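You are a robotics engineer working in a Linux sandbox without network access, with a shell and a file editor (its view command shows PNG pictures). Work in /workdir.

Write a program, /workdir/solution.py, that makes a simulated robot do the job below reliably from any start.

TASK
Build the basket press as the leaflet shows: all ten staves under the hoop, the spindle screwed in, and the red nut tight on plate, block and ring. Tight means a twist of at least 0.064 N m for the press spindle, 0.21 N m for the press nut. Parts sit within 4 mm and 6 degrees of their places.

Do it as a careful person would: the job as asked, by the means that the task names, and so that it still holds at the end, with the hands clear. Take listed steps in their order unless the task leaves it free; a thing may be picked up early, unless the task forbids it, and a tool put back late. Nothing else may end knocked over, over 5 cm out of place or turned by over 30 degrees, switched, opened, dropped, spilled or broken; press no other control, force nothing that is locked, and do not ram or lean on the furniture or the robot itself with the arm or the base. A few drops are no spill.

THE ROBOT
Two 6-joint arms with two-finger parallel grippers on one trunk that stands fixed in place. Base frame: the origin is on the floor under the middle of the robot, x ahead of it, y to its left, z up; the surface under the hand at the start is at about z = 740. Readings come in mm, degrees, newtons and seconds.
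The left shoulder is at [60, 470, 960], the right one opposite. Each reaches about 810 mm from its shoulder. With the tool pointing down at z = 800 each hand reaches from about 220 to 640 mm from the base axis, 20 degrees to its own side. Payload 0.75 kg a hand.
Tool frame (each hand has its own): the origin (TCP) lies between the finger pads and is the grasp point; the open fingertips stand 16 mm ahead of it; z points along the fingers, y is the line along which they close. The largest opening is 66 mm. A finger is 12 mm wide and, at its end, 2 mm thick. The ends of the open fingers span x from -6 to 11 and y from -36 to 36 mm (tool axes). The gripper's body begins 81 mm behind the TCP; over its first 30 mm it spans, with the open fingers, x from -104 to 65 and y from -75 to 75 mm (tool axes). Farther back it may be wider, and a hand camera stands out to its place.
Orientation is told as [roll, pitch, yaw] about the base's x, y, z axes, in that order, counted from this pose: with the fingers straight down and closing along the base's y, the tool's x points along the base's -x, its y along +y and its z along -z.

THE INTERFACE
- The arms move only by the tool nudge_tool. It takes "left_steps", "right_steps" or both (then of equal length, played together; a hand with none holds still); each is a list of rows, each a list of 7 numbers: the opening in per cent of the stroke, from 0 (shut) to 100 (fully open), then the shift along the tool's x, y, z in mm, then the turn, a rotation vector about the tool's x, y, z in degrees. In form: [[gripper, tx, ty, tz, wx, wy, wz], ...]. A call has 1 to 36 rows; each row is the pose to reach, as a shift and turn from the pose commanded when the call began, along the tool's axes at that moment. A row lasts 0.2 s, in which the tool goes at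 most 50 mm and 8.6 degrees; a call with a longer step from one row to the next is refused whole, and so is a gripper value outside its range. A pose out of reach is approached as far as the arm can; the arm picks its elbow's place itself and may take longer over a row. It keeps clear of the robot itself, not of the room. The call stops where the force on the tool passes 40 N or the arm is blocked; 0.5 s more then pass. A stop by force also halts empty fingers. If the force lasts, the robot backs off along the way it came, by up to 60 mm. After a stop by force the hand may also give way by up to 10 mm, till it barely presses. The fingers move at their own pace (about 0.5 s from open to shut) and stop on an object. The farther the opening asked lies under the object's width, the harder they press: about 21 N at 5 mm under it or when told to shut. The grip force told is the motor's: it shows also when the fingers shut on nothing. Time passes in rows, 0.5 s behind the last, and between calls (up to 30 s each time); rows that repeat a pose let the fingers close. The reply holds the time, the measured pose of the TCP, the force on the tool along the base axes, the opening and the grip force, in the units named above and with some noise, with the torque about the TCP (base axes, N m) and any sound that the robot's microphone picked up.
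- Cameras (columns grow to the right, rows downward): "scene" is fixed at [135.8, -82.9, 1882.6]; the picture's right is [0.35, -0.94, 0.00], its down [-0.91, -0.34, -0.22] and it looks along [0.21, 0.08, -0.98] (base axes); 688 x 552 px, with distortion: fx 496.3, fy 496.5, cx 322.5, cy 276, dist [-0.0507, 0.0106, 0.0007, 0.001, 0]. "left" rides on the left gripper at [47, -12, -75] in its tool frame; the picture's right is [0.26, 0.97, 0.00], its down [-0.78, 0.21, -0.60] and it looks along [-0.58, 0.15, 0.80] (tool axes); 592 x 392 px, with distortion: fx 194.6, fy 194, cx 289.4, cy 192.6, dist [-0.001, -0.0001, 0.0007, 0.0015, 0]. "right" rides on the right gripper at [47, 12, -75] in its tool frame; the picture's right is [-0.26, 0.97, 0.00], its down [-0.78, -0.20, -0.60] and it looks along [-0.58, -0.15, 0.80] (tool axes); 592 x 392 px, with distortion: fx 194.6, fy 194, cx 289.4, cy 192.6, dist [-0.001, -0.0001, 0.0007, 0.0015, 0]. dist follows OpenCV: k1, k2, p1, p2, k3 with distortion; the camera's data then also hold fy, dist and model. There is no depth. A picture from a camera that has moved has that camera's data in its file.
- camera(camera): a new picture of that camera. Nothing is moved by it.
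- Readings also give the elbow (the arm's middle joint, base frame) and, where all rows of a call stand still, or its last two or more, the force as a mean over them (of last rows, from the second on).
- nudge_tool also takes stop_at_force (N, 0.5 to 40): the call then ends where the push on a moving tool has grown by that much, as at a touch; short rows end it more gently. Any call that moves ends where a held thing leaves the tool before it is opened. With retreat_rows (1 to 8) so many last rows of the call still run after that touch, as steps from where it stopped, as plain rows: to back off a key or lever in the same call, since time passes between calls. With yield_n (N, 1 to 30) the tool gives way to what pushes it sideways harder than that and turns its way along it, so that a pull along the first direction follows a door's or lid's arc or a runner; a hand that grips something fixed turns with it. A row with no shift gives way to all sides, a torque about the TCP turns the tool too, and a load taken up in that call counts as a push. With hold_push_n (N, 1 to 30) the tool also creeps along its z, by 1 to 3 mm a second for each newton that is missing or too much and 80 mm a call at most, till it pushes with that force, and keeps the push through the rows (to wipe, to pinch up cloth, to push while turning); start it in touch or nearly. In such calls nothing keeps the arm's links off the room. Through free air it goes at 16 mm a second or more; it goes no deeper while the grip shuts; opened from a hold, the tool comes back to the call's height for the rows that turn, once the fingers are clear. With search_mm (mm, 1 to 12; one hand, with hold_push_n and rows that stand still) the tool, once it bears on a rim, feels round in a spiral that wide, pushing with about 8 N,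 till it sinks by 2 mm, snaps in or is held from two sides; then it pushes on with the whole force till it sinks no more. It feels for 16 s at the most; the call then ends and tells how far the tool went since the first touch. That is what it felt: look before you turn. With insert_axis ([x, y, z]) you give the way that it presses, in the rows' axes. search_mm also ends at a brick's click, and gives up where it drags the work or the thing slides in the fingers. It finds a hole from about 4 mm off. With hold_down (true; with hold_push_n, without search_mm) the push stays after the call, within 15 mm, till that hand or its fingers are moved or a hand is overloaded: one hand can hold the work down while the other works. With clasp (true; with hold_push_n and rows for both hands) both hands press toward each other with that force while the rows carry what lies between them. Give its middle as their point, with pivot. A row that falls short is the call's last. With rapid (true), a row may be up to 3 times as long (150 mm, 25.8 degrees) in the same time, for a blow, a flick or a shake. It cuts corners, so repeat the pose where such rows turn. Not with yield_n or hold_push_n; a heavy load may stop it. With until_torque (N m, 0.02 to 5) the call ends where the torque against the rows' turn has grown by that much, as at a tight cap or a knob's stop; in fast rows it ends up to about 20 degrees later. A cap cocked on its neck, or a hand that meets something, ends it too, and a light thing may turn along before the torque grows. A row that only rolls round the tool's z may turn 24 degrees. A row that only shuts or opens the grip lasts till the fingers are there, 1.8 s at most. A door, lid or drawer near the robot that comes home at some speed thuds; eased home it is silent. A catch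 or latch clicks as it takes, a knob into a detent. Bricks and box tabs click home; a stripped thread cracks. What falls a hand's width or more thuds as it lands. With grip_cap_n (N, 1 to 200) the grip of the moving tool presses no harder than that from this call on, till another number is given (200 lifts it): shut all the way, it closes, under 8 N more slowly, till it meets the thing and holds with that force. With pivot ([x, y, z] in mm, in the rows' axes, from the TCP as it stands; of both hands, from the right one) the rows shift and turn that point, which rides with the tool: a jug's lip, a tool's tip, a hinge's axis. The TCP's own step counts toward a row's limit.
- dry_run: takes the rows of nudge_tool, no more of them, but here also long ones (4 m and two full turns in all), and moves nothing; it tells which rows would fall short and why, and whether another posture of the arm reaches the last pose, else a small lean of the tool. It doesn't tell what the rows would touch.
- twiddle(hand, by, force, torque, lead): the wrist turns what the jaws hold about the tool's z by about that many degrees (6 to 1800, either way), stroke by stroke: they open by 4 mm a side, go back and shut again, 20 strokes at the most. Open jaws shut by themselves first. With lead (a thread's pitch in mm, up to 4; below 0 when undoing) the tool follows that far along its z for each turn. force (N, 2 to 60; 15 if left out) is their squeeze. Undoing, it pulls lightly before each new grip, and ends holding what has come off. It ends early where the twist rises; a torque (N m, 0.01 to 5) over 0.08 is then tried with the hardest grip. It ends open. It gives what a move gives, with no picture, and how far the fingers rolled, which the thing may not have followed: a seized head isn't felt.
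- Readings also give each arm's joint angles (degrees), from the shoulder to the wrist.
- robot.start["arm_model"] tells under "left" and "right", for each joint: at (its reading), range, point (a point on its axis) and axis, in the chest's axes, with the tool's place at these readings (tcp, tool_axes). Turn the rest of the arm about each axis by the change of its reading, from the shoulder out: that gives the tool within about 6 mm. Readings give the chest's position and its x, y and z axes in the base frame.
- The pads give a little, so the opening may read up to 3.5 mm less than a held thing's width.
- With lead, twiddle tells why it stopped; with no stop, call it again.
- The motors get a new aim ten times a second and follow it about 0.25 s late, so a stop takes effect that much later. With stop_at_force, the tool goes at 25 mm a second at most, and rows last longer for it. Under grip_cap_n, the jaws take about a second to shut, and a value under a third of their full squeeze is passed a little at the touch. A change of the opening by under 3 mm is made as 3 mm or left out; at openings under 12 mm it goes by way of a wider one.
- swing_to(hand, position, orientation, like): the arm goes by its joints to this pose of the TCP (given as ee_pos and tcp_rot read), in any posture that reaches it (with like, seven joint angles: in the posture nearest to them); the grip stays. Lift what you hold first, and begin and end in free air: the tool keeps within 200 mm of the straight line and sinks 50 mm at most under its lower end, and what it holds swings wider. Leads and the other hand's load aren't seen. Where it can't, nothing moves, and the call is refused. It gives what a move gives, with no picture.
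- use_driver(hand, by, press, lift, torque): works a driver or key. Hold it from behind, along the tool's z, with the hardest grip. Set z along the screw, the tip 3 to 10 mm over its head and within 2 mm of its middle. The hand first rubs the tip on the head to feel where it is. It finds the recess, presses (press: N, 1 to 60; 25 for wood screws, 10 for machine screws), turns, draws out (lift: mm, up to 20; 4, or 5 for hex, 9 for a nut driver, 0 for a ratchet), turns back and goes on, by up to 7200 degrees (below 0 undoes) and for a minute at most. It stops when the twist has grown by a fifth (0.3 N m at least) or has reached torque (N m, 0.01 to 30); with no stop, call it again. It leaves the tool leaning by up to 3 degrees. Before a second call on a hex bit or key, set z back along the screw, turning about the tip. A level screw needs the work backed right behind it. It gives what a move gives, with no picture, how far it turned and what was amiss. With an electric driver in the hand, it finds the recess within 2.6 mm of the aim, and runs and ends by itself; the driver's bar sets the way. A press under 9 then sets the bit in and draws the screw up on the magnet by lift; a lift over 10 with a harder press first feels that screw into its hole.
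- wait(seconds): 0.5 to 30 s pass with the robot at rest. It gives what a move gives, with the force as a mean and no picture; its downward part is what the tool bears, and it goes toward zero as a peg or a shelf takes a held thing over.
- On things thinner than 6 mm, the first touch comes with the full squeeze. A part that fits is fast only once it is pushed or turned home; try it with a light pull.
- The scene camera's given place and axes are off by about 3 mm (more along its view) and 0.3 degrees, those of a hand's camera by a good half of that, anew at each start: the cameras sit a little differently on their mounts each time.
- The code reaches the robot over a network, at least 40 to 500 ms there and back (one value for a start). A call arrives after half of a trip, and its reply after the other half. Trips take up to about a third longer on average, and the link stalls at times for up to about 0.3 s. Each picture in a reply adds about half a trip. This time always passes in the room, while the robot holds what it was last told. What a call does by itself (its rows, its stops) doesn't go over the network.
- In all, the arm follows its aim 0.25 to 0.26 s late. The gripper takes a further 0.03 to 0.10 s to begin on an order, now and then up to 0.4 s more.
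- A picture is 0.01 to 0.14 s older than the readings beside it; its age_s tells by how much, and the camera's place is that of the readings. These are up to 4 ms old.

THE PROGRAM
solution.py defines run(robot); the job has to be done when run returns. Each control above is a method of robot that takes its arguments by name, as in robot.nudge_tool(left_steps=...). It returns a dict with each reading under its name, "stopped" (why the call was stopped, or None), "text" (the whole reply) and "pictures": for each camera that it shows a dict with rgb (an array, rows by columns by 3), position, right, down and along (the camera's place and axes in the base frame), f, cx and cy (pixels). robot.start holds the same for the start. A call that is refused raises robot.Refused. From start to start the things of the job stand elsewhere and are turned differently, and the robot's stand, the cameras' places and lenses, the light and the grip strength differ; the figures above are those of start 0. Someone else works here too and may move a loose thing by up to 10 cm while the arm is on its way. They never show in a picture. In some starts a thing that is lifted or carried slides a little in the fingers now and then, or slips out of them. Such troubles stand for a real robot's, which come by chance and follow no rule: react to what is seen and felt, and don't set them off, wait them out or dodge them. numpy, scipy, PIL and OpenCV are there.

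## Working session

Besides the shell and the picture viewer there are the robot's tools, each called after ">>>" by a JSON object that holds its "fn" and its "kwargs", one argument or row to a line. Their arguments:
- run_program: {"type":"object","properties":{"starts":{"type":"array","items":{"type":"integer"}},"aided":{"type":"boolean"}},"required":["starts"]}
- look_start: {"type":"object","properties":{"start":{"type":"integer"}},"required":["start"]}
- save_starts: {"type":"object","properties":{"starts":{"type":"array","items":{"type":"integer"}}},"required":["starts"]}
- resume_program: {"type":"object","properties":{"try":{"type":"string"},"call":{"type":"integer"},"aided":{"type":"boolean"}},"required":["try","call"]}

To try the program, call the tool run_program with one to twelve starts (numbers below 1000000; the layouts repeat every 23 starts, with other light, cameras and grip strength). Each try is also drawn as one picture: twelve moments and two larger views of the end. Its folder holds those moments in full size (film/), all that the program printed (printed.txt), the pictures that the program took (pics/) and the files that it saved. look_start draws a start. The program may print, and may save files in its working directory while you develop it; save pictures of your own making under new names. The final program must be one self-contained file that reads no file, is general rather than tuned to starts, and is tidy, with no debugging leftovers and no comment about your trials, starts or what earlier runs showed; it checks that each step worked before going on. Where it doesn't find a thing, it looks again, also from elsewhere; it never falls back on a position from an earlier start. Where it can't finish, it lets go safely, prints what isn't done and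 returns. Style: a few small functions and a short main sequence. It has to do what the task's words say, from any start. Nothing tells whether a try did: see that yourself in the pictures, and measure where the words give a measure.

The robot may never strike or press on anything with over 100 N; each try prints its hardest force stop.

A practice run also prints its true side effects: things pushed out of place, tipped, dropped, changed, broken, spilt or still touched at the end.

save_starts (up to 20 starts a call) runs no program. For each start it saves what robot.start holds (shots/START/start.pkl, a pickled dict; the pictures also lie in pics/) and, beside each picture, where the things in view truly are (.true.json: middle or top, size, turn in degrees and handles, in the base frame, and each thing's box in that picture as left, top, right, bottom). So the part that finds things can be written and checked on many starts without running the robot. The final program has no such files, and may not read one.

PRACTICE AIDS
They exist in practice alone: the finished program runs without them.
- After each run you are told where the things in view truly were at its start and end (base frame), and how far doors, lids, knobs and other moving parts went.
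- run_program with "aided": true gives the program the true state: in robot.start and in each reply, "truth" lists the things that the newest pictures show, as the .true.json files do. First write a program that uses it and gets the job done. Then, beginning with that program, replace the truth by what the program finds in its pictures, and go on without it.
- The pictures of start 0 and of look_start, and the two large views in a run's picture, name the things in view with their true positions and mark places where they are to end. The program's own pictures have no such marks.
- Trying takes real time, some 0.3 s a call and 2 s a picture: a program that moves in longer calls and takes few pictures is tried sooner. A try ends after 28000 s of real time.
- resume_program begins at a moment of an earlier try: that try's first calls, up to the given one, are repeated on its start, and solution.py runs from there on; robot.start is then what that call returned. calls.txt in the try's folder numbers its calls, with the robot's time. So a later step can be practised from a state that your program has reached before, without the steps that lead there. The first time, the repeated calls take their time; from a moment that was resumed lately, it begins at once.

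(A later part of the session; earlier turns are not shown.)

```bash
cd /workdir && wc -l src/*.py dev/*.py && cat src/a_geometry.py src/b_models.py
```

```text
   221 src/a_geometry.py
    77 src/b_models.py
   264 src/c_vision.py
   154 src/d_robot.py
   190 src/e_plan.py
    83 src/f_survey.py
    78 dev/ba.py
    20 dev/ba2.py
    22 dev/ba3.py
    19 dev/basepos.py
    12 dev/crop.py
    71 dev/ctl.py
    38 dev/ctl2.py
    37 dev/dims.py
    11 dev/dims2.py
   124 dev/exp.py
    40 dev/fake.py
    16 dev/g1.py
    43 dev/g2.py
     9 dev/g3.py
    48 dev/kin.py
    13 dev/lib.py
    21 dev/logbot.py
    14 dev/mont.py
    14 dev/mont2.py
     6 dev/rep.py
    33 dev/rob.py
    15 dev/sheet.py
    18 dev/sv.py
    19 dev/t1.py
    36 dev/t10.py
    14 dev/t11.py
    38 dev/t12.py
    27 dev/t13.py
    15 dev/t14.py
     8 dev/t15.py
    11 dev/t16.py
    10 dev/t17.py
    12 dev/t18.py
    28 dev/t19.py
    22 dev/t2.py
    21 dev/t20.py
    34 dev/t3.py
    29 dev/t4.py
    13 dev/t5.py
    13 dev/t6.py
    14 dev/t7.py
    12 dev/t8.py
    39 dev/t9.py
    11 dev/tab.py
    37 dev/tune.py
    33 dev/tune2.py
    70 dev/vis.py
  2277 total
"""Builds the basket press: ten staves, hoop, spindle, plate, block, ring and nut.

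Every part has a small solid model. A Kalman filter fits the models' edges to the
pictures and so learns both where things are and how each arm errs. A planner picks
hand, grip and path against the same models. Units: mm, radians, newtons.
"""
from collections import namedtuple
from functools import cached_property, lru_cache
from itertools import islice, pairwise, product

import cv2
import numpy as np
from numpy import cos, pi, radians, sin
from numpy.linalg import norm
from scipy.fft import fft2, ifft2
from scipy.spatial import ConvexHull
from scipy.spatial.transform import Rotation

# ---------------------------------------------------------------- poses and kinematics

UP = np.array([0, 0, 1.])
DOWNWARD = np.diag([-1., 1, -1])
SHOULDER = {'left': np.array([60., 470, 960]), 'right': np.array([60., -470, 960])}
JOINT_SIGN = {'left': np.array([-1., 1, 1, -1, 1, -1]), 'right': np.ones(6)}
JOINT_AXIS = [2, 1, 1, 2, 1, 2]
JOINT_OFFSET = [(0, 0, 0), (0, 0, 0), (59.55, 0, 300), (0, 0, 200), (0, 0, 100), (0, 0, 105)]
JOINT_LOW, JOINT_HIGH = radians([-120, -80, 26, -150, 10, -162]), radians([120, 67, 160, 150, 120, 162])
HAND_LENGTH = 199.75


def rot(axis, angle):
    c, s = cos(angle), sin(angle)
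    return np.array([[[1, 0, 0], [0, c, -s], [0, s, c]], [[c, 0, s], [0, 1, 0], [-s, 0, c]],
                     [[c, -s, 0], [s, c, 0], [0, 0, 1]]][axis], float)


def pose(R=None, p=(0, 0, 0)):
    T = np.eye(4)
    T[:3, 3] = p
    if R is not None:
        T[:3, :3] = R
    return T


def flat(x, y, z, yaw=0.):
    return pose(rot(2, yaw), (x, y, z))


def twist(x):
    return pose(cv2.Rodrigues(np.array(x[3:], float))[0], x[:3])


def inv(T):
    return pose(T[:3, :3].T, -T[:3, :3].T @ T[:3, 3])


def tf(T, points):
    return np.asarray(points) @ T[:3, :3].T + T[:3, 3]


def shifted(T, by):
    return pose(T[:3, :3], T[:3, 3] + by)


def rotvec(R):
    return Rotation.from_matrix(R).as_rotvec()


def unit(v):
    return v / norm(v)


def heading(v):
    return np.arctan2(v[1], v[0])


def blend(A, B, s):
    turn = twist(np.r_[0, 0, 0, s * rotvec(A[:3, :3].T @ B[:3, :3])])
    return shifted(A @ turn, s * (B[:3, 3] - A[:3, 3]))


def leaning(azimuth, tilt, roll=0.):
    """Tool axes for fingers that lean by tilt from straight down toward azimuth."""
    return rot(2, azimuth) @ rot(1, -tilt) @ DOWNWARD @ rot(2, roll)


def frames(side, q):
    """The six joint frames and, last, the tool frame."""
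    out = [pose(p=SHOULDER[side])]
    for axis, offset, angle in zip(JOINT_AXIS, JOINT_OFFSET, q):
        out.append(out[-1] @ pose(rot(axis, angle), offset))
    return out[1:] + [out[-1] @ pose(p=(0, 0, HAND_LENGTH - 105))]


def fk(side, q):
    return frames(side, q)[-1]


def jacobian(side, q, point=None):
    chain = frames(side, q)
    point = chain[-1][:3, 3] if point is None else point
    axes = np.array([f[:3, a] for f, a in zip(chain, JOINT_AXIS)])
    return np.c_[np.cross(axes, point - np.array([f[:3, 3] for f in chain[:6]])), axes].T


def ik(side, T):
    """Joint angles for a tool pose, with elbow up and wrist bent forward; None if out of reach."""
    wrist = T[:3, 3] - HAND_LENGTH * T[:3, 2] - SHOULDER[side]
    upper, kink = norm(JOINT_OFFSET[2]), np.arctan2(JOINT_OFFSET[2][0], 300)
    c = (wrist @ wrist - upper ** 2 - 300 ** 2) / (600 * upper)
    if abs(c) > 1:
        return None
    bend = np.arccos(c)
    lift = np.arctan2(norm(wrist[:2]), wrist[2]) - np.arctan2(300 * sin(bend), upper + 300 * c) - kink
    M = (rot(2, heading(wrist)) @ rot(1, lift + bend + kink)).T @ T[:3, :3]
    return np.array([heading(wrist), lift, bend + kink, heading(M[:, 2]), np.arccos(np.clip(M[2, 2], -1, 1)),
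                     np.arctan2(M[2, 1], -M[2, 0])])


def gravity_load(side, q):
    """The torque of the arm's weight on each joint, in units of hand weight times metres."""
    chain = frames(side, q)
    load = np.zeros(6)
    for joints, centre, mass in ((2, chain[2][:3, 3], .87), (4, chain[4][:3, 3], 1.73), (6, tf(chain[5], (-21, 0, 0)), 1)):
        for j in range(joints):
            lever, axis = centre - chain[j][:3, 3], chain[j][:3, JOINT_AXIS[j]]
            load[j] += mass * (lever[0] * axis[1] - lever[1] * axis[0]) / 1000
    return load


# ---------------------------------------------------------------- solids

def line_points(a, b, spacing):
    return np.linspace(a, b, int(norm(np.subtract(b, a)) / spacing) + 2)


def circle_points(radius, z, n):
    a = np.linspace(0, 2 * pi, n + 1)
    return np.c_[radius * cos(a), radius * sin(a), np.full(n + 1, z)]


class Hull:
    """A convex solid. Its edges are polylines that may show in a picture."""

    def __init__(self, corners, edges=()):
        hull = ConvexHull(corners)
        self.planes, self.lines = np.unique(hull.equations.round(5), axis=0), list(edges)
        ends = [hull.points[np.intersect1d(hull.simplices[i], hull.simplices[j])]
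                for i, around in enumerate(hull.neighbors) for j in around
                if i < j and hull.equations[i, :3] @ hull.equations[j, :3] < .9999]
        self.cloud = np.vstack([line_points(a, b, 5) for a, b in ends])

    def distance(self, points):
        return (points @ self.planes[:, :3].T + self.planes[:, 3]).max(1)

    def hides(self, eye, points, pad):
        rate = (points - eye) @ self.planes[:, :3].T + 1e-9
        t = (pad - self.planes[:, :3] @ eye - self.planes[:, 3]) / rate
        return np.where(rate < 0, t, 0).max(1).clip(0) < np.where(rate > 0, t, 1).min(1).clip(None, 1)

    def edges(self, eye):
        return self.lines


def box(xs, ys, zs, bevel=None, T=np.eye(4)):
    """A box; with a bevel given, its edges are looked for in pictures, that far inside."""
    edges = []
    if bevel is not None:
        inner = tf(T, list(product(*[(a + bevel, b - bevel) for a, b in (xs, ys, zs)])))
        edges = [inner[[i, i + step]] for step in (1, 2, 4) for i in range(8) if not i & step]
    return Hull(tf(T, list(product(xs, ys, zs))), edges)


class Tube:
    """A cylinder along the z of T, with a bore. Rims are its circles (radius, z) that show."""

    def __init__(self, radius, bottom, top, bore=0., rims=None, sides=True, T=np.eye(4)):
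        self.radius, self.bottom, self.top, self.bore, self.sides = radius, bottom, top, bore, sides
        self.T, self.back = T, inv(T)
        radii = [radius, bore] if bore else [radius]
        self.rims = list(product(radii, (bottom, top))) if rims is None else rims
        levels = np.linspace(bottom, top, int((top - bottom) / 12) + 2)
        self.cloud = tf(T, np.vstack([circle_points(r, z, int(r) + 6) for r in radii for z in levels]))

    def distance(self, points):
        x, y, z = tf(self.back, points).T
        r = np.hypot(x, y)
        return np.max([r - self.radius, (self.bore or -1e3) - r, z - self.top, self.bottom - z], axis=0)

    def hides(self, eye, points, pad):
        eye = tf(self.back, eye)
        d = tf(self.back, points) - eye + 1e-9
        a, b = (d[:, :2] ** 2).sum(1), d[:, :2] @ eye[:2]
        root = np.sqrt((b * b - a * (eye[:2] @ eye[:2] - (self.radius + pad) ** 2)).clip(0))
        low, high = np.sort([(z - eye[2]) / d[:, 2] for z in (self.bottom - pad, self.top + pad)], axis=0)
        t0, t1 = np.maximum(low, (-b - root) / a).clip(0), np.minimum(high, (-b + root) / a).clip(None, 1)
        widest = np.maximum(*[norm(eye[:2] + t[:, None] * d[:, :2], axis=1) for t in (t0, t1)])
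        return (t0 < t1) & (widest > self.bore - pad)

    def edges(self, eye):
        eye = tf(self.back, eye)
        lines = [circle_points(r, z, 72) for r, z in self.rims]
        if self.sides and norm(eye[:2]) > self.radius:
            spread = np.arccos(self.radius / norm(eye[:2]))
            for a in heading(eye) + np.array([spread, -spread]):
                lines.append([(self.radius * cos(a), self.radius * sin(a), z) for z in (self.bottom, self.top)])
        return [tf(self.T, line) for line in lines]


class Body:
    """Solids that move as one."""

    def __init__(self, *solids):
        self.solids = solids
        self.cloud = np.vstack([s.cloud for s in solids])
        self.low, self.high = self.cloud.min(0), self.cloud.max(0)
        self.middle, self.radius = (self.low + self.high) / 2, norm(self.high - self.low) / 2

    def distance(self, points, limit):
        points = points[((points > self.low - limit) & (points < self.high + limit)).all(1)]
        return min(limit, *(s.distance(points).min() for s in self.solids)) if len(points) else limit
# ---------------------------------------------------------------- the parts (origin: middle of the foot)

TABLE = 740.
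FLOOR, COLLAR = 42., 60.          # heights above the table of the base's floor and of its pocket mouths
POCKET_RADIUS = 56.6
POCKETS = [flat(0, 0, 0, radians(a)) @ flat(POCKET_RADIUS, 0, FLOOR, pi / 2) for a in range(0, 360, 36)]
SLOTS = [flat(x, y, 10) for y in (-40, 40) for x in (-84, -42, 0, 42, 84)]


def outline(xs, ys, z, T=np.eye(4)):
    corners = tf(T, [(xs[0], ys[0], z), (xs[1], ys[0], z), (xs[1], ys[1], z), (xs[0], ys[1], z)])
    return [corners[[i - 1, i]] for i in range(4)]


def base_body():
    marks = outline((-85.5, -72.1), (-27.9, 27.9), FLOOR)
    for pocket in POCKETS:
        marks += outline((-15.07, 15.07), (-6.45, 6.45), COLLAR - FLOOR, pocket)
    return Body(Tube(92, 0, FLOOR, rims=[(5, FLOOR)], sides=False),
                Tube(100, 30, 58.5, 94.2, rims=[(100, 58.5), (94.2, 58.5)], sides=False),
                Tube(69, FLOOR, COLLAR, 47.5, rims=[], sides=False),
                Hull(list(product((-118, -90), (-5, 5), (33, 51))), marks),
                *[box((85, 110), (-13, 13), (0, 10), T=flat(0, 0, 0, radians(a))) for a in (0, 120, 240)])


def stave_body():
    loops = [outline((-14 + d, 14 - d), (-5 + d, 5 - d), z) for d, z in ((2.3, 0), (.15, 2.8), (.15, 97.2), (2.3, 100))]
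    uprights = [np.array([low[0], high[0]]) for low, high in zip(loops[1], loops[2])]
    return Body(Hull(np.vstack(sum(loops, [])), sum(loops, uprights)))


def nut_body():
    across = pose(rot(1, pi / 2), (0, 0, 17.5))
    wings = [Tube(5, a, b, rims=[], T=across) for a, b in ((-40, -15), (15, 40))]
    balls = [Tube(7.3, a, b, rims=[], sides=False, T=across) for a, b in ((-53, -39), (39, 53))]
    return Body(Tube(15, 0, 26, 7, rims=[(14.7, .3), (15, 24.5), (13.6, 26), (7, 26)]), *wings, *balls)


def leaflet_body(left=208):
    face = np.array([(0, left, 0), (0, -208, 0), (145, -208, 265), (145, left, 265)])
    return Body(Hull(np.r_[face, face * (0, 1, 0) + (200, 0, 0)], [face[[i - 1, i]] for i in range(4)]))


BODIES = {
    'base': base_body(),
    'leaflet': leaflet_body(),
    'rack': Body(box((-112, 112), (-65, 65), (0, 10), 0), *[box((-112, 112), (y - 4.1, y + 4.1), (10, 28), 0) for y in (-50, -30, 30, 50)]),
    'stave': stave_body(),
    'hoop': Body(Tube(68.2, 0, 19, 64.5, rims=[(68.1, 0), (68.1, 19)]), Tube(68.2, 15, 19, 52.4, rims=[(52.4, 19)], sides=False)),
    'holder': Body(box((-31.5, 31.5), (-31.5, 31.5), (0, 6), 0), Tube(19.5, 6, 40, 8.5, rims=[(19.5, 6), (19.5, 40), (8.5, 40)])),
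    'spindle': Body(Tube(6.7, 9, 142, rims=[(6.7, 9)]), Tube(4, 0, 9, rims=[(4, 0)]), Tube(5, 142, 146, rims=[(4.5, 146)], sides=False)),
    'plate': Body(Tube(46, 0, 12, 7.5, rims=[(46, 0), (46, 12)]), Tube(20.8, 12, 88, 7.5, rims=[(20.8, 12), (20.8, 86), (18.8, 88), (7.3, 88)])),
    'block': Body(Tube(26, 0, 22, 7.6, rims=[(25.6, .3), (25.4, 21.6), (8.3, 21.6)])),
    'ring': Body(Tube(18, 0, 10, 7.8, rims=[(17.8, .2), (17.6, 9.8), (9.8, 10), (7.8, 1)])),
    'nut': nut_body(),
}

# ---------------------------------------------------------------- the robot's shape

PAD, TIP = (-4, 10), 16           # the ends of the fingers along the tool's x and z
FINGER = np.array([*product(PAD, (0, 2.5), [TIP + .5]), (21, 2, -38), (21, 19, -38), *product((-23, 24), (2, 26), [-57])])
PALM = Body(box((-28, 28), (-78, 78), (-102, -69)), box((-109, -25), (-27, 27), (-135, -77)),
            box((25, 69), (-34, 34), (-108, -68)), box((-32, 32), (-40, 40), (-225, -100)))
FOREARM = Body(box((-32, 32), (-36, 36), (-20, 300)))
UPPER_ARM = Body(box((-35, 75), (-45, 45), (0, 330)))


@lru_cache(None)
def fingers(opening):
    knuckle = np.array(list(product((-25, 29), (2, 27), (-70, -48))))
    return Body(*[Hull((part + (0, opening / 2, 0)) * (1, s, 1)) for part in (FINGER, knuckle) for s in (1, -1)])


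def arm_bodies(side, q, opening, tool=None):
    chain = frames(side, q)
    tool = chain[-1] if tool is None else tool
    return [(fingers(round(opening)), tool), (PALM, tool), (FOREARM, chain[2]), (UPPER_ARM, chain[1])]
```

```bash
cd /workdir && cat src/c_vision.py src/d_robot.py
```

```text
# ---------------------------------------------------------------- what is known, and how well

def adjoint(T):
    """Turns a small motion given in the frame T into one about the base's origin."""
    R = T[:3, :3]
    return np.block([[R, np.cross(T[:3, 3], R.T).T], [np.zeros((3, 3)), R]])


class Belief:
    """Mean and covariance of all the small errors."""

    def __init__(self):
        self.x, self.P = np.zeros(0), np.zeros((0, 0))

    def add(self, size):
        self.x, self.P = np.pad(self.x, (0, size)), np.pad(self.P, (0, size))
        return np.arange(len(self.x) - size, len(self.x))

    def fade(self, index, sigma, keep=0.):
        """Keeps only that share of what was known of these errors."""
        self.x[index] *= keep
        self.P[index] *= keep
        self.P[:, index] *= keep
        self.P[index, index] += (1 - keep ** 2) * np.square(sigma)


class Frame:
    """A pose that is known up to a small error, alone or riding on a parent."""

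    def __init__(self, belief):
        self.belief, self.index = belief, belief.add(6)
        self.parent = self.pivot = self.rest = None

    def put(self, T, sigma, parent=None, pivot=None):
        """Sets the pose within the parent; sigma (mm, degrees) counts in the frame pivot."""
        self.parent, self.pivot = parent, T if pivot is None else pivot
        self.rest = inv(self.pivot) @ T
        self.belief.fade(self.index, np.r_[sigma[:3], radians(sigma[3:])])

    def local(self):
        return self.pivot @ twist(self.belief.x[self.index]) @ self.rest

    def pose(self):
        return self.parent.pose() @ self.local() if self.parent else self.local()

    def motion(self):
        """How this frame moves with each error."""
        M = self.parent.motion() if self.parent else np.zeros((6, len(self.belief.x)))
        M[:, self.index] += adjoint(self.pose() @ inv(self.rest))
        return M


class Thing(Frame):
    def __init__(self, belief, kind):
        super().__init__(belief)
        self.kind, self.body = kind, BODIES[kind]


class Linkage:
    """Where a hand truly is: joints have offsets, bend under load and have play."""
    SIGMA = radians([.4, .5, .6, 1.2, 2, 1.5, .2, .3, 8, 8, 25, .4, .4, .4])
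    STRAY = np.r_[.5, .5, .5, radians([.25, .25, .3])]

    def __init__(self, belief, side, q):
        self.belief, self.side, self.q = belief, side, q
        self.index, self.stray = belief.add(14), belief.add(6)
        belief.fade(self.index, self.SIGMA)
        belief.fade(self.stray, self.STRAY)

    def note(self, q):
        self.belief.fade(self.stray, self.STRAY, np.exp(-norm(q - self.q) / .8))
        self.q = q

    def basis(self, q):
        load = gravity_load(self.side, q)
        return np.c_[np.eye(6), np.diag(load)[:, 1:], np.diag(np.tanh(load / [1, 1, 1, .01, .01, .004]))[:, 3:]]

    def pose(self, q=None):
        q, x = self.q if q is None else q, self.belief.x
        wrist = pose(p=(0, 0, -HAND_LENGTH))
        return fk(self.side, q + self.basis(q) @ x[self.index]) @ wrist @ twist(x[self.stray]) @ inv(wrist)

    def motion(self):
        M = np.zeros((6, len(self.belief.x)))
        M[:, self.index] = jacobian(self.side, self.q, np.zeros(3)) @ self.basis(self.q)
        M[:, self.stray] = adjoint(self.pose() @ pose(p=(0, 0, -HAND_LENGTH)))
        return M

    def solve(self, T):
        """The joint readings at which the tool truly stands at T, or None."""
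        q = ik(self.side, T @ inv(self.pose()) @ fk(self.side, self.q))
        q = ik(self.side, T) if q is None else q
        for _ in range(2):
            if q is not None:
                q = ik(self.side, T @ inv(self.pose(q)) @ fk(self.side, q))
        return q if q is not None and (q > JOINT_LOW).all() and (q < JOINT_HIGH).all() else None


# ---------------------------------------------------------------- pictures

def camera_pose(picture):
    axes = np.array([picture['right'], picture['down'], picture['along']]).T
    return pose(Rotation.from_matrix(axes).as_matrix(), picture['position'])


Fit = namedtuple('Fit', 'share count surprise uv normal offset found owner')


class View:
    """One picture, with the frame of its camera, the things about, and each arm's joints and opening."""

    def __init__(self, picture, camera, things, stances):
        self.picture, self.camera, self.things, self.stances = picture, camera, things, stances
        self.image = cv2.GaussianBlur(picture['rgb'].astype(np.float32), (0, 0), .6)

    def eye(self):
        link = self.camera.parent
        return link.pose(self.stances[link][0]) @ self.camera.local() if link else self.camera.pose()

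    def occluders(self):
        found = [(thing.body, thing.pose(), thing) for thing in self.things]
        for link, (q, opening) in self.stances.items():
            bodies = arm_bodies(link.side, q, opening, link.pose(q))
            found += [(body, T, link) for body, T in bodies[:1 if link is self.camera.parent else None]]
        return found

    def project(self, points, C):
        p, local = self.picture, tf(inv(C), points)
        x, y = (local[..., i] / np.maximum(local[..., 2], 1.) for i in (0, 1))
        k1, k2, p1, p2, _ = p['dist']
        r = np.minimum(x * x + y * y, 4)
        radial = 1 + k1 * r + k2 * r * r
        return np.stack([p['f'] * (x * radial + 2 * p1 * x * y + p2 * (r + 2 * x * x)) + p['cx'],
                         p['fy'] * (y * radial + p1 * (r + 2 * y * y) + 2 * p2 * x * y) + p['cy']], -1)

    def inside(self, uv):
        return ((uv > 3) & (uv < np.array(self.image.shape[1::-1]) - 4)).all(-1)

    def sample(self, uv, image=None):
        maps = uv.reshape(len(uv), -1, 2).astype(np.float32)
        image = self.image if image is None else image
        return cv2.remap(image, maps, None, cv2.INTER_CUBIC, borderMode=cv2.BORDER_REPLICATE).reshape(*uv.shape[:-1], -1)

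    def pieces(self, body, T, C, length=7):
        """Short pieces of the edges that the body doesn't hide itself: three points each, in its frame."""
        eye, out = tf(inv(T), C[:3, 3]), []
        for line in (np.asarray(line) for solid in body.solids for line in solid.edges(eye)):
            n = int(np.clip(norm(np.diff(self.project(tf(T, line), C), axis=0), axis=1).sum() / length + .5, 1, 48))
            at = (np.arange(n)[:, None] + [.22, .5, .78]) / n * (len(line) - 1)
            out.append(np.stack([np.interp(at, range(len(line)), line[:, i]) for i in range(3)], -1))
        out = np.vstack(out)
        return out[~np.any([s.hides(eye, out[:, 1], -.6) for s in body.solids], axis=0)]

    def in_sight(self, points, C, screens):
        eye, seen = C[:3, 3], self.inside(self.project(points, C))
        for body, T, owner in screens:
            ray, to = points - eye, tf(T, body.middle) - eye
            along = (ray @ to / (ray * ray).sum(1)).clip(0, 1)
            near = seen & (norm(along[:, None] * ray - to, axis=1) < body.radius + 2)
            if near.any():
                pad = .8 if isinstance(owner, Linkage) else -.3
                hidden = [s.hides(tf(inv(T), eye), tf(inv(T), points[near]), pad) for s in body.solids]
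                seen[near] = ~np.any(hidden, axis=0)
        return seen

    def visible(self, thing, C, screens):
        """The middles and the pixels of the thing's pieces that nothing hides."""
        T = thing.pose()
        points = tf(T, self.pieces(thing.body, T, C))
        uv = self.project(points, C)
        keep = self.in_sight(points[:, 1], C, [s for s in screens if s[2] is not thing]) & (norm(uv[:, 2] - uv[:, 0], axis=1) > 1)
        return points[keep, 1], uv[keep]

    def edgelets(self, things):
        """Pixels, normals, sensitivity to every error, scale (px per mm) and owner of the visible pieces."""
        C, moved, screens, out = self.camera.pose(), self.camera.motion(), self.occluders(), []
        for k, thing in enumerate(things):
            middle, uv = self.visible(thing, C, screens)
            normal = (uv[:, 2] - uv[:, 0])[:, ::-1] * [1, -1]
            normal /= norm(normal, axis=1, keepdims=True)
            pull = ((self.project(middle[:, None] + .01 * np.eye(3), C) - uv[:, 1:2]) * normal[:, None]).sum(2) / .01
            H = np.c_[pull, np.cross(middle, pull)] @ (thing.motion() - moved)
            out.append((uv, normal, H, norm(pull, axis=1), np.full(len(uv), k)))
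        return [np.concatenate(column) for column in zip(*out)]

    def contrast(self, uv, normal, reach):
        """Offsets across each piece, and the colour step there as a multiple of the least that counts."""
        s = np.arange(-reach - .5, reach + .6, .5)
        colour = self.sample(uv[:, :, None] + s[:, None] * normal[:, None, None]).mean(1)
        return s[1:-1], norm(colour[:, 2:] - colour[:, :-2], axis=2) / (3 + .025 * colour[:, 1:-1].mean(2))

    def search(self, uv, normal, A, rng):
        """The errors, in units of sigma, under which the most pieces fall on edges."""
        power, V = np.linalg.eigh(A.T @ A / len(A))
        wide = power > .06
        if not wide.any():
            return np.zeros(A.shape[1])
        B, V = A @ V[:, wide], V[:, wide].T
        reach = int(np.clip(3.5 * np.percentile(norm(B, axis=1), 90), 3, 40))
        step = self.contrast(uv, normal, reach)[1]
        step = step / (step + 2.5)
        step = (step - cv2.blur(step, (17, 1))).astype(np.float32)
        rows, pixel = np.arange(len(A)), 1 / np.sqrt(power[wide])
        swarm = np.r_[np.zeros((1, len(V))), rng.normal(size=(2500, len(V))) * 1.3]
        for blur, kept in ((1.2, 60), (1, 30), (.7, 15), (.4, 8), (.2, 1)):
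            at = np.rint(2 * (swarm @ B.T + reach)).astype(int).clip(0, 4 * reach)
            score = cv2.GaussianBlur(step, (11, 1), 2 * blur)[rows, at].sum(1) - .2 * (swarm ** 2).sum(1)
            best = swarm[np.argsort(-score)[:kept]]
            jitter = np.minimum(pixel * 1.2 * blur, .5)
            swarm = np.r_[best, best[rng.integers(kept, size=700)] + rng.normal(size=(700, len(V))) * jitter]
        return best[0] @ V

    def peaks(self, uv, normal):
        """For each piece the offset and strength of the nearest edge."""
        s, step = self.contrast(uv, normal, 3)
        before, here, after = step[:, :-2], step[:, 1:-1], step[:, 2:]
        merit = np.where((here >= before) & (here > after), np.sqrt(here) * np.exp(-s[1:-1] ** 2 / 3), 0)
        rows, i = np.arange(len(uv)), merit.argmax(1)
        a, b, c = before[rows, i], here[rows, i], after[rows, i]
        return s[i + 1] + (.25 * (c - a) / np.maximum(2 * b - a - c, 1e-6)).clip(-.3, .3), b * (merit[rows, i] > 0)

    def fit(self, things, least=.45, commit=True):
        """Fits the things' edges. Returns the share of them found, and learns from them if that is enough."""
        link = self.camera.parent
        if link is None:
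            return self.adjust(things, least, commit)
        now = link.q
        link.note(self.stances[link][0])
        share = self.adjust(things, least, commit)
        link.note(now)
        return share

    def adjust(self, things, least, commit):
        belief = self.camera.belief
        start, rng = belief.x.copy(), np.random.default_rng(0)
        uv, normal, H, scale, owner = self.edgelets(things)
        if len(uv) < 6:
            return None
        used = np.flatnonzero(abs(H).max(0) > 1e-6)
        values, vectors = np.linalg.eigh(belief.P[np.ix_(used, used)] * np.outer(*[abs(H[:, used]).max(0)] * 2))
        vectors, values = vectors[:, values > 1e-6], values[values > 1e-6]
        root = belief.P[:, used] @ (abs(H[:, used]).max(0)[:, None] * vectors / np.sqrt(values))
        z = self.search(uv, normal, H @ root, rng)
        for _ in range(3):
            belief.x = start + root @ z
            uv, normal, H, scale, owner = self.edgelets(things)
            if len(uv) < 6:
                belief.x = start
                return None
            offset, strength = self.peaks(uv, normal)
            A, left, spread = H @ root, offset, np.hypot(.3, .2 * scale)
            wanted = offset + A @ z
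            for _ in range(4):
                weight = strength ** 2 / (strength ** 2 + 3) / (1 + (left / (1.5 * spread)) ** 2) ** 2 / (1.5 * spread) ** 2
                information = np.eye(len(z)) + A.T @ (weight[:, None] * A)
                z = np.linalg.solve(information, A.T @ (weight * wanted))
                left = wanted - A @ z
        found = (strength > 1) & (abs(left) < 2 * spread)
        self.last = Fit(found.mean(), found.sum(), norm(z), uv[:, 1], normal, offset, found, owner)
        belief.x = start
        if found.mean() >= least and commit:
            belief.x = start + root @ z
            belief.P = belief.P - root @ (np.eye(len(z)) - np.linalg.inv(information)) @ root.T
        return found.mean()
# ---------------------------------------------------------------- the robot

OPEN = 66.


class Trouble(Exception):
    """A step did not go as planned."""


def sag(side, q):
    """How far each joint hangs off its command, and the half width of its friction band around that."""
    middle = radians(gravity_load(side, q) * [0, .79, .52, 4.3, 3.3, 8])
    return middle, radians([.16, .27, .38, .18, .3, .18]) + [0, .5 * abs(middle[1]), 0, 0, 0, 0]


class Arm:
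    """Commands one arm so that its soft joints come to rest at the readings that are wanted."""

    def __init__(self, cell, side):
        self.cell, self.side, self.held, self.opening = cell, side, None, OPEN
        start = cell.robot.start
        self.link = Linkage(cell.belief, side, np.zeros(6))
        self.read(start)
        self.mount = inv(self.told(start)) @ camera_pose(start['pictures'][side])
        self.camera = Frame(cell.belief)
        self.camera.put(self.mount, (1, 1, 1.5, .12, .12, .12), self.link)
        self.guess_aim()

    @property
    def q(self):
        return self.link.q

    def told(self, reply):
        turn = Rotation.from_euler('xyz', reply[self.side + '_tcp_rot'], degrees=True)
        return pose(turn.as_matrix() @ DOWNWARD, reply[self.side + '_ee_pos'])

    def read(self, reply):
        """Takes in the readings; the tool's pose sharpens the rounded joint angles."""
        q = radians(np.delete(reply[self.side + '_joint angles'], 2)) * JOINT_SIGN[self.side]
        T, F = self.told(reply), fk(self.side, q)
        weight = np.r_[[1 / 130] * 3, 1, 1, 1]
        A, miss = jacobian(self.side, q) * weight[:, None], np.r_[T[:3, 3] - F[:3, 3], rotvec(T[:3, :3] @ F[:3, :3].T)]
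        self.link.note(q + np.linalg.solve(A.T @ A + np.eye(6), A.T @ (miss * weight)))
        self.width = reply[self.side + '_gripper_width']

    def guess_aim(self):
        self.aim, self.play = self.q - sag(self.side, self.q)[0], np.zeros(6)

    def send(self, poses, **options):
        for i in range(0, len(poses), 36):
            rows = [inv(fk(self.side, self.aim)) @ T for T in poses[i:i + 36]]
            rows = [[self.opening / OPEN * 100, *T[:3, 3].tolist(), *np.degrees(rotvec(T[:3, :3])).round(5).tolist()]
                    for T in rows]
            stopped = self.cell.call('nudge_tool', **{self.side + '_steps': rows}, **options)
            aim = ik(self.side, poses[i + len(rows) - 1])
            if stopped or aim is None:
                self.guess_aim()
                raise Trouble(f'the {self.side} arm stopped: {stopped or "out of reach"}')
            self.aim = aim

    def grip(self, opening, **options):
        self.opening = min(opening, OPEN)
        self.send([fk(self.side, self.aim)] * 3, **options)

    def swing(self, q):
        """Goes through free air, straight in the joints."""
        middle, band = sag(self.side, q)
        aim = q - middle + np.sign(q - self.q) * band
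        T = fk(self.side, aim)
        try:
            stopped = self.cell.call(
                'swing_to', hand=self.side, position=T[:3, 3].tolist(),
                orientation=Rotation.from_matrix(T[:3, :3] @ DOWNWARD).as_euler('xyz', degrees=True).tolist(),
                like=np.insert(np.degrees(aim * JOINT_SIGN[self.side]), 2, 0).tolist())
        except self.cell.robot.Refused:
            return self.follow(np.linspace(self.q, q, int(abs(q - self.q).sum() / .06) + 2)[1:])
        if stopped:
            self.guess_aim()
            raise Trouble(f'the {self.side} arm stopped: {stopped}')
        self.aim, self.play = aim, np.clip(aim + middle - self.q, -band, band)

    def follow(self, path, **options):
        """Passes these joint readings, each joint led by its friction in the way that it moves."""
        before, play, poses = self.q, self.play, [fk(self.side, self.aim)]
        for last, q in zip([before, *path], path):
            middle, band = sag(self.side, q)
            play = np.clip(play + 10 * (q - last), -band, band)
            A, B = poses[-1], fk(self.side, q - middle + play)
            n = int(max(norm(B[:3, 3] - A[:3, 3]) / 45, norm(rotvec(A[:3, :3].T @ B[:3, :3])) / .14)) + 1
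            poses += [blend(A, B, (i + 1) / n) for i in range(n)]
        self.send(poses[1:], **options)
        self.play = np.where(abs(self.q - before) > .008, play, np.clip(self.aim + middle - self.q, -band, band))

    def slide(self, point, moves):
        """Moves a point that rides with the hand by small shifts (each counted from here), without turning the command."""
        before, aim, play, rng = self.q, self.aim, self.play, np.random.default_rng(0)
        effect = jacobian(self.side, before, point)[:3]
        cause, band = np.linalg.inv(jacobian(self.side, aim))[:, :3], sag(self.side, before)[1]
        poses, gone = [fk(self.side, aim)], np.zeros(3)
        for move in moves:
            best = want = move - gone
            for spread in (6, 3, 1.5, .7, .3, .1):
                shifts = np.r_[[best, 0 * best], best + rng.normal(size=(300, 3)) * spread]
                led = shifts @ cause.T + play
                result = (led - np.clip(led, -band, band)) @ effect.T
                i = ((((result - want) * [1, 1, .4]) ** 2).sum(1) + .002 * ((shifts - want) ** 2).sum(1)).argmin()
                best = shifts[i]
            gone, play = gone + result[i], np.clip(led[i], -band, band)
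            poses.append(shifted(poses[-1], best))
        self.send(poses[1:])
        moved, led = self.q - before, self.aim - aim
        self.play = np.where((abs(moved) > .0015) & (moved * led > 0), np.sign(moved) * band,
                             np.clip(self.play + led - moved, -band, band))

    def bodies(self):
        return arm_bodies(self.side, self.q, self.width, self.link.pose())


class Cell:
    """The robot, the things on its table, and what is known about them."""

    def __init__(self, robot):
        self.robot, self.belief, self.things, self.fences = robot, Belief(), [], []
        self.arms = [Arm(self, side) for side in SHOULDER]
        self.overhead = Frame(self.belief)
        self.overhead.put(camera_pose(robot.start['pictures']['scene']), (2.5, 2.5, 5, .25, .25, .25))

    def other(self, arm):
        return self.arms[arm is self.arms[0]]

    def add(self, kind, parent=None, local=None):
        """A new thing: far away until it is found, or in its place on a parent."""
        thing = Thing(self.belief, kind)
        thing.put(flat(5000, 0, TABLE) if local is None else local, (.3, .3, .1, .3, .2, .3), parent)
        self.things.append(thing)
        return thing

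    def kit(self, thing):
        return [thing] + [t for t in self.things if t.parent is thing]

    def call(self, tool, **arguments):
        reply = getattr(self.robot, tool)(**arguments)
        for arm in self.arms:
            arm.read(reply)
        return reply['stopped']

    def view(self, arm=None):
        """A new picture from that arm's camera, or from the scene camera."""
        name = arm.side if arm else 'scene'
        picture = self.robot.camera(camera=name)['pictures'][name]
        if arm:
            q = ik(arm.side, camera_pose(picture) @ inv(arm.mount))
            arm.link.note(q if q is not None and abs(q - arm.q).max() < .1 else arm.q)
        return View(picture, arm.camera if arm else self.overhead, self.things, {a.link: (a.q, a.width) for a in self.arms})
```

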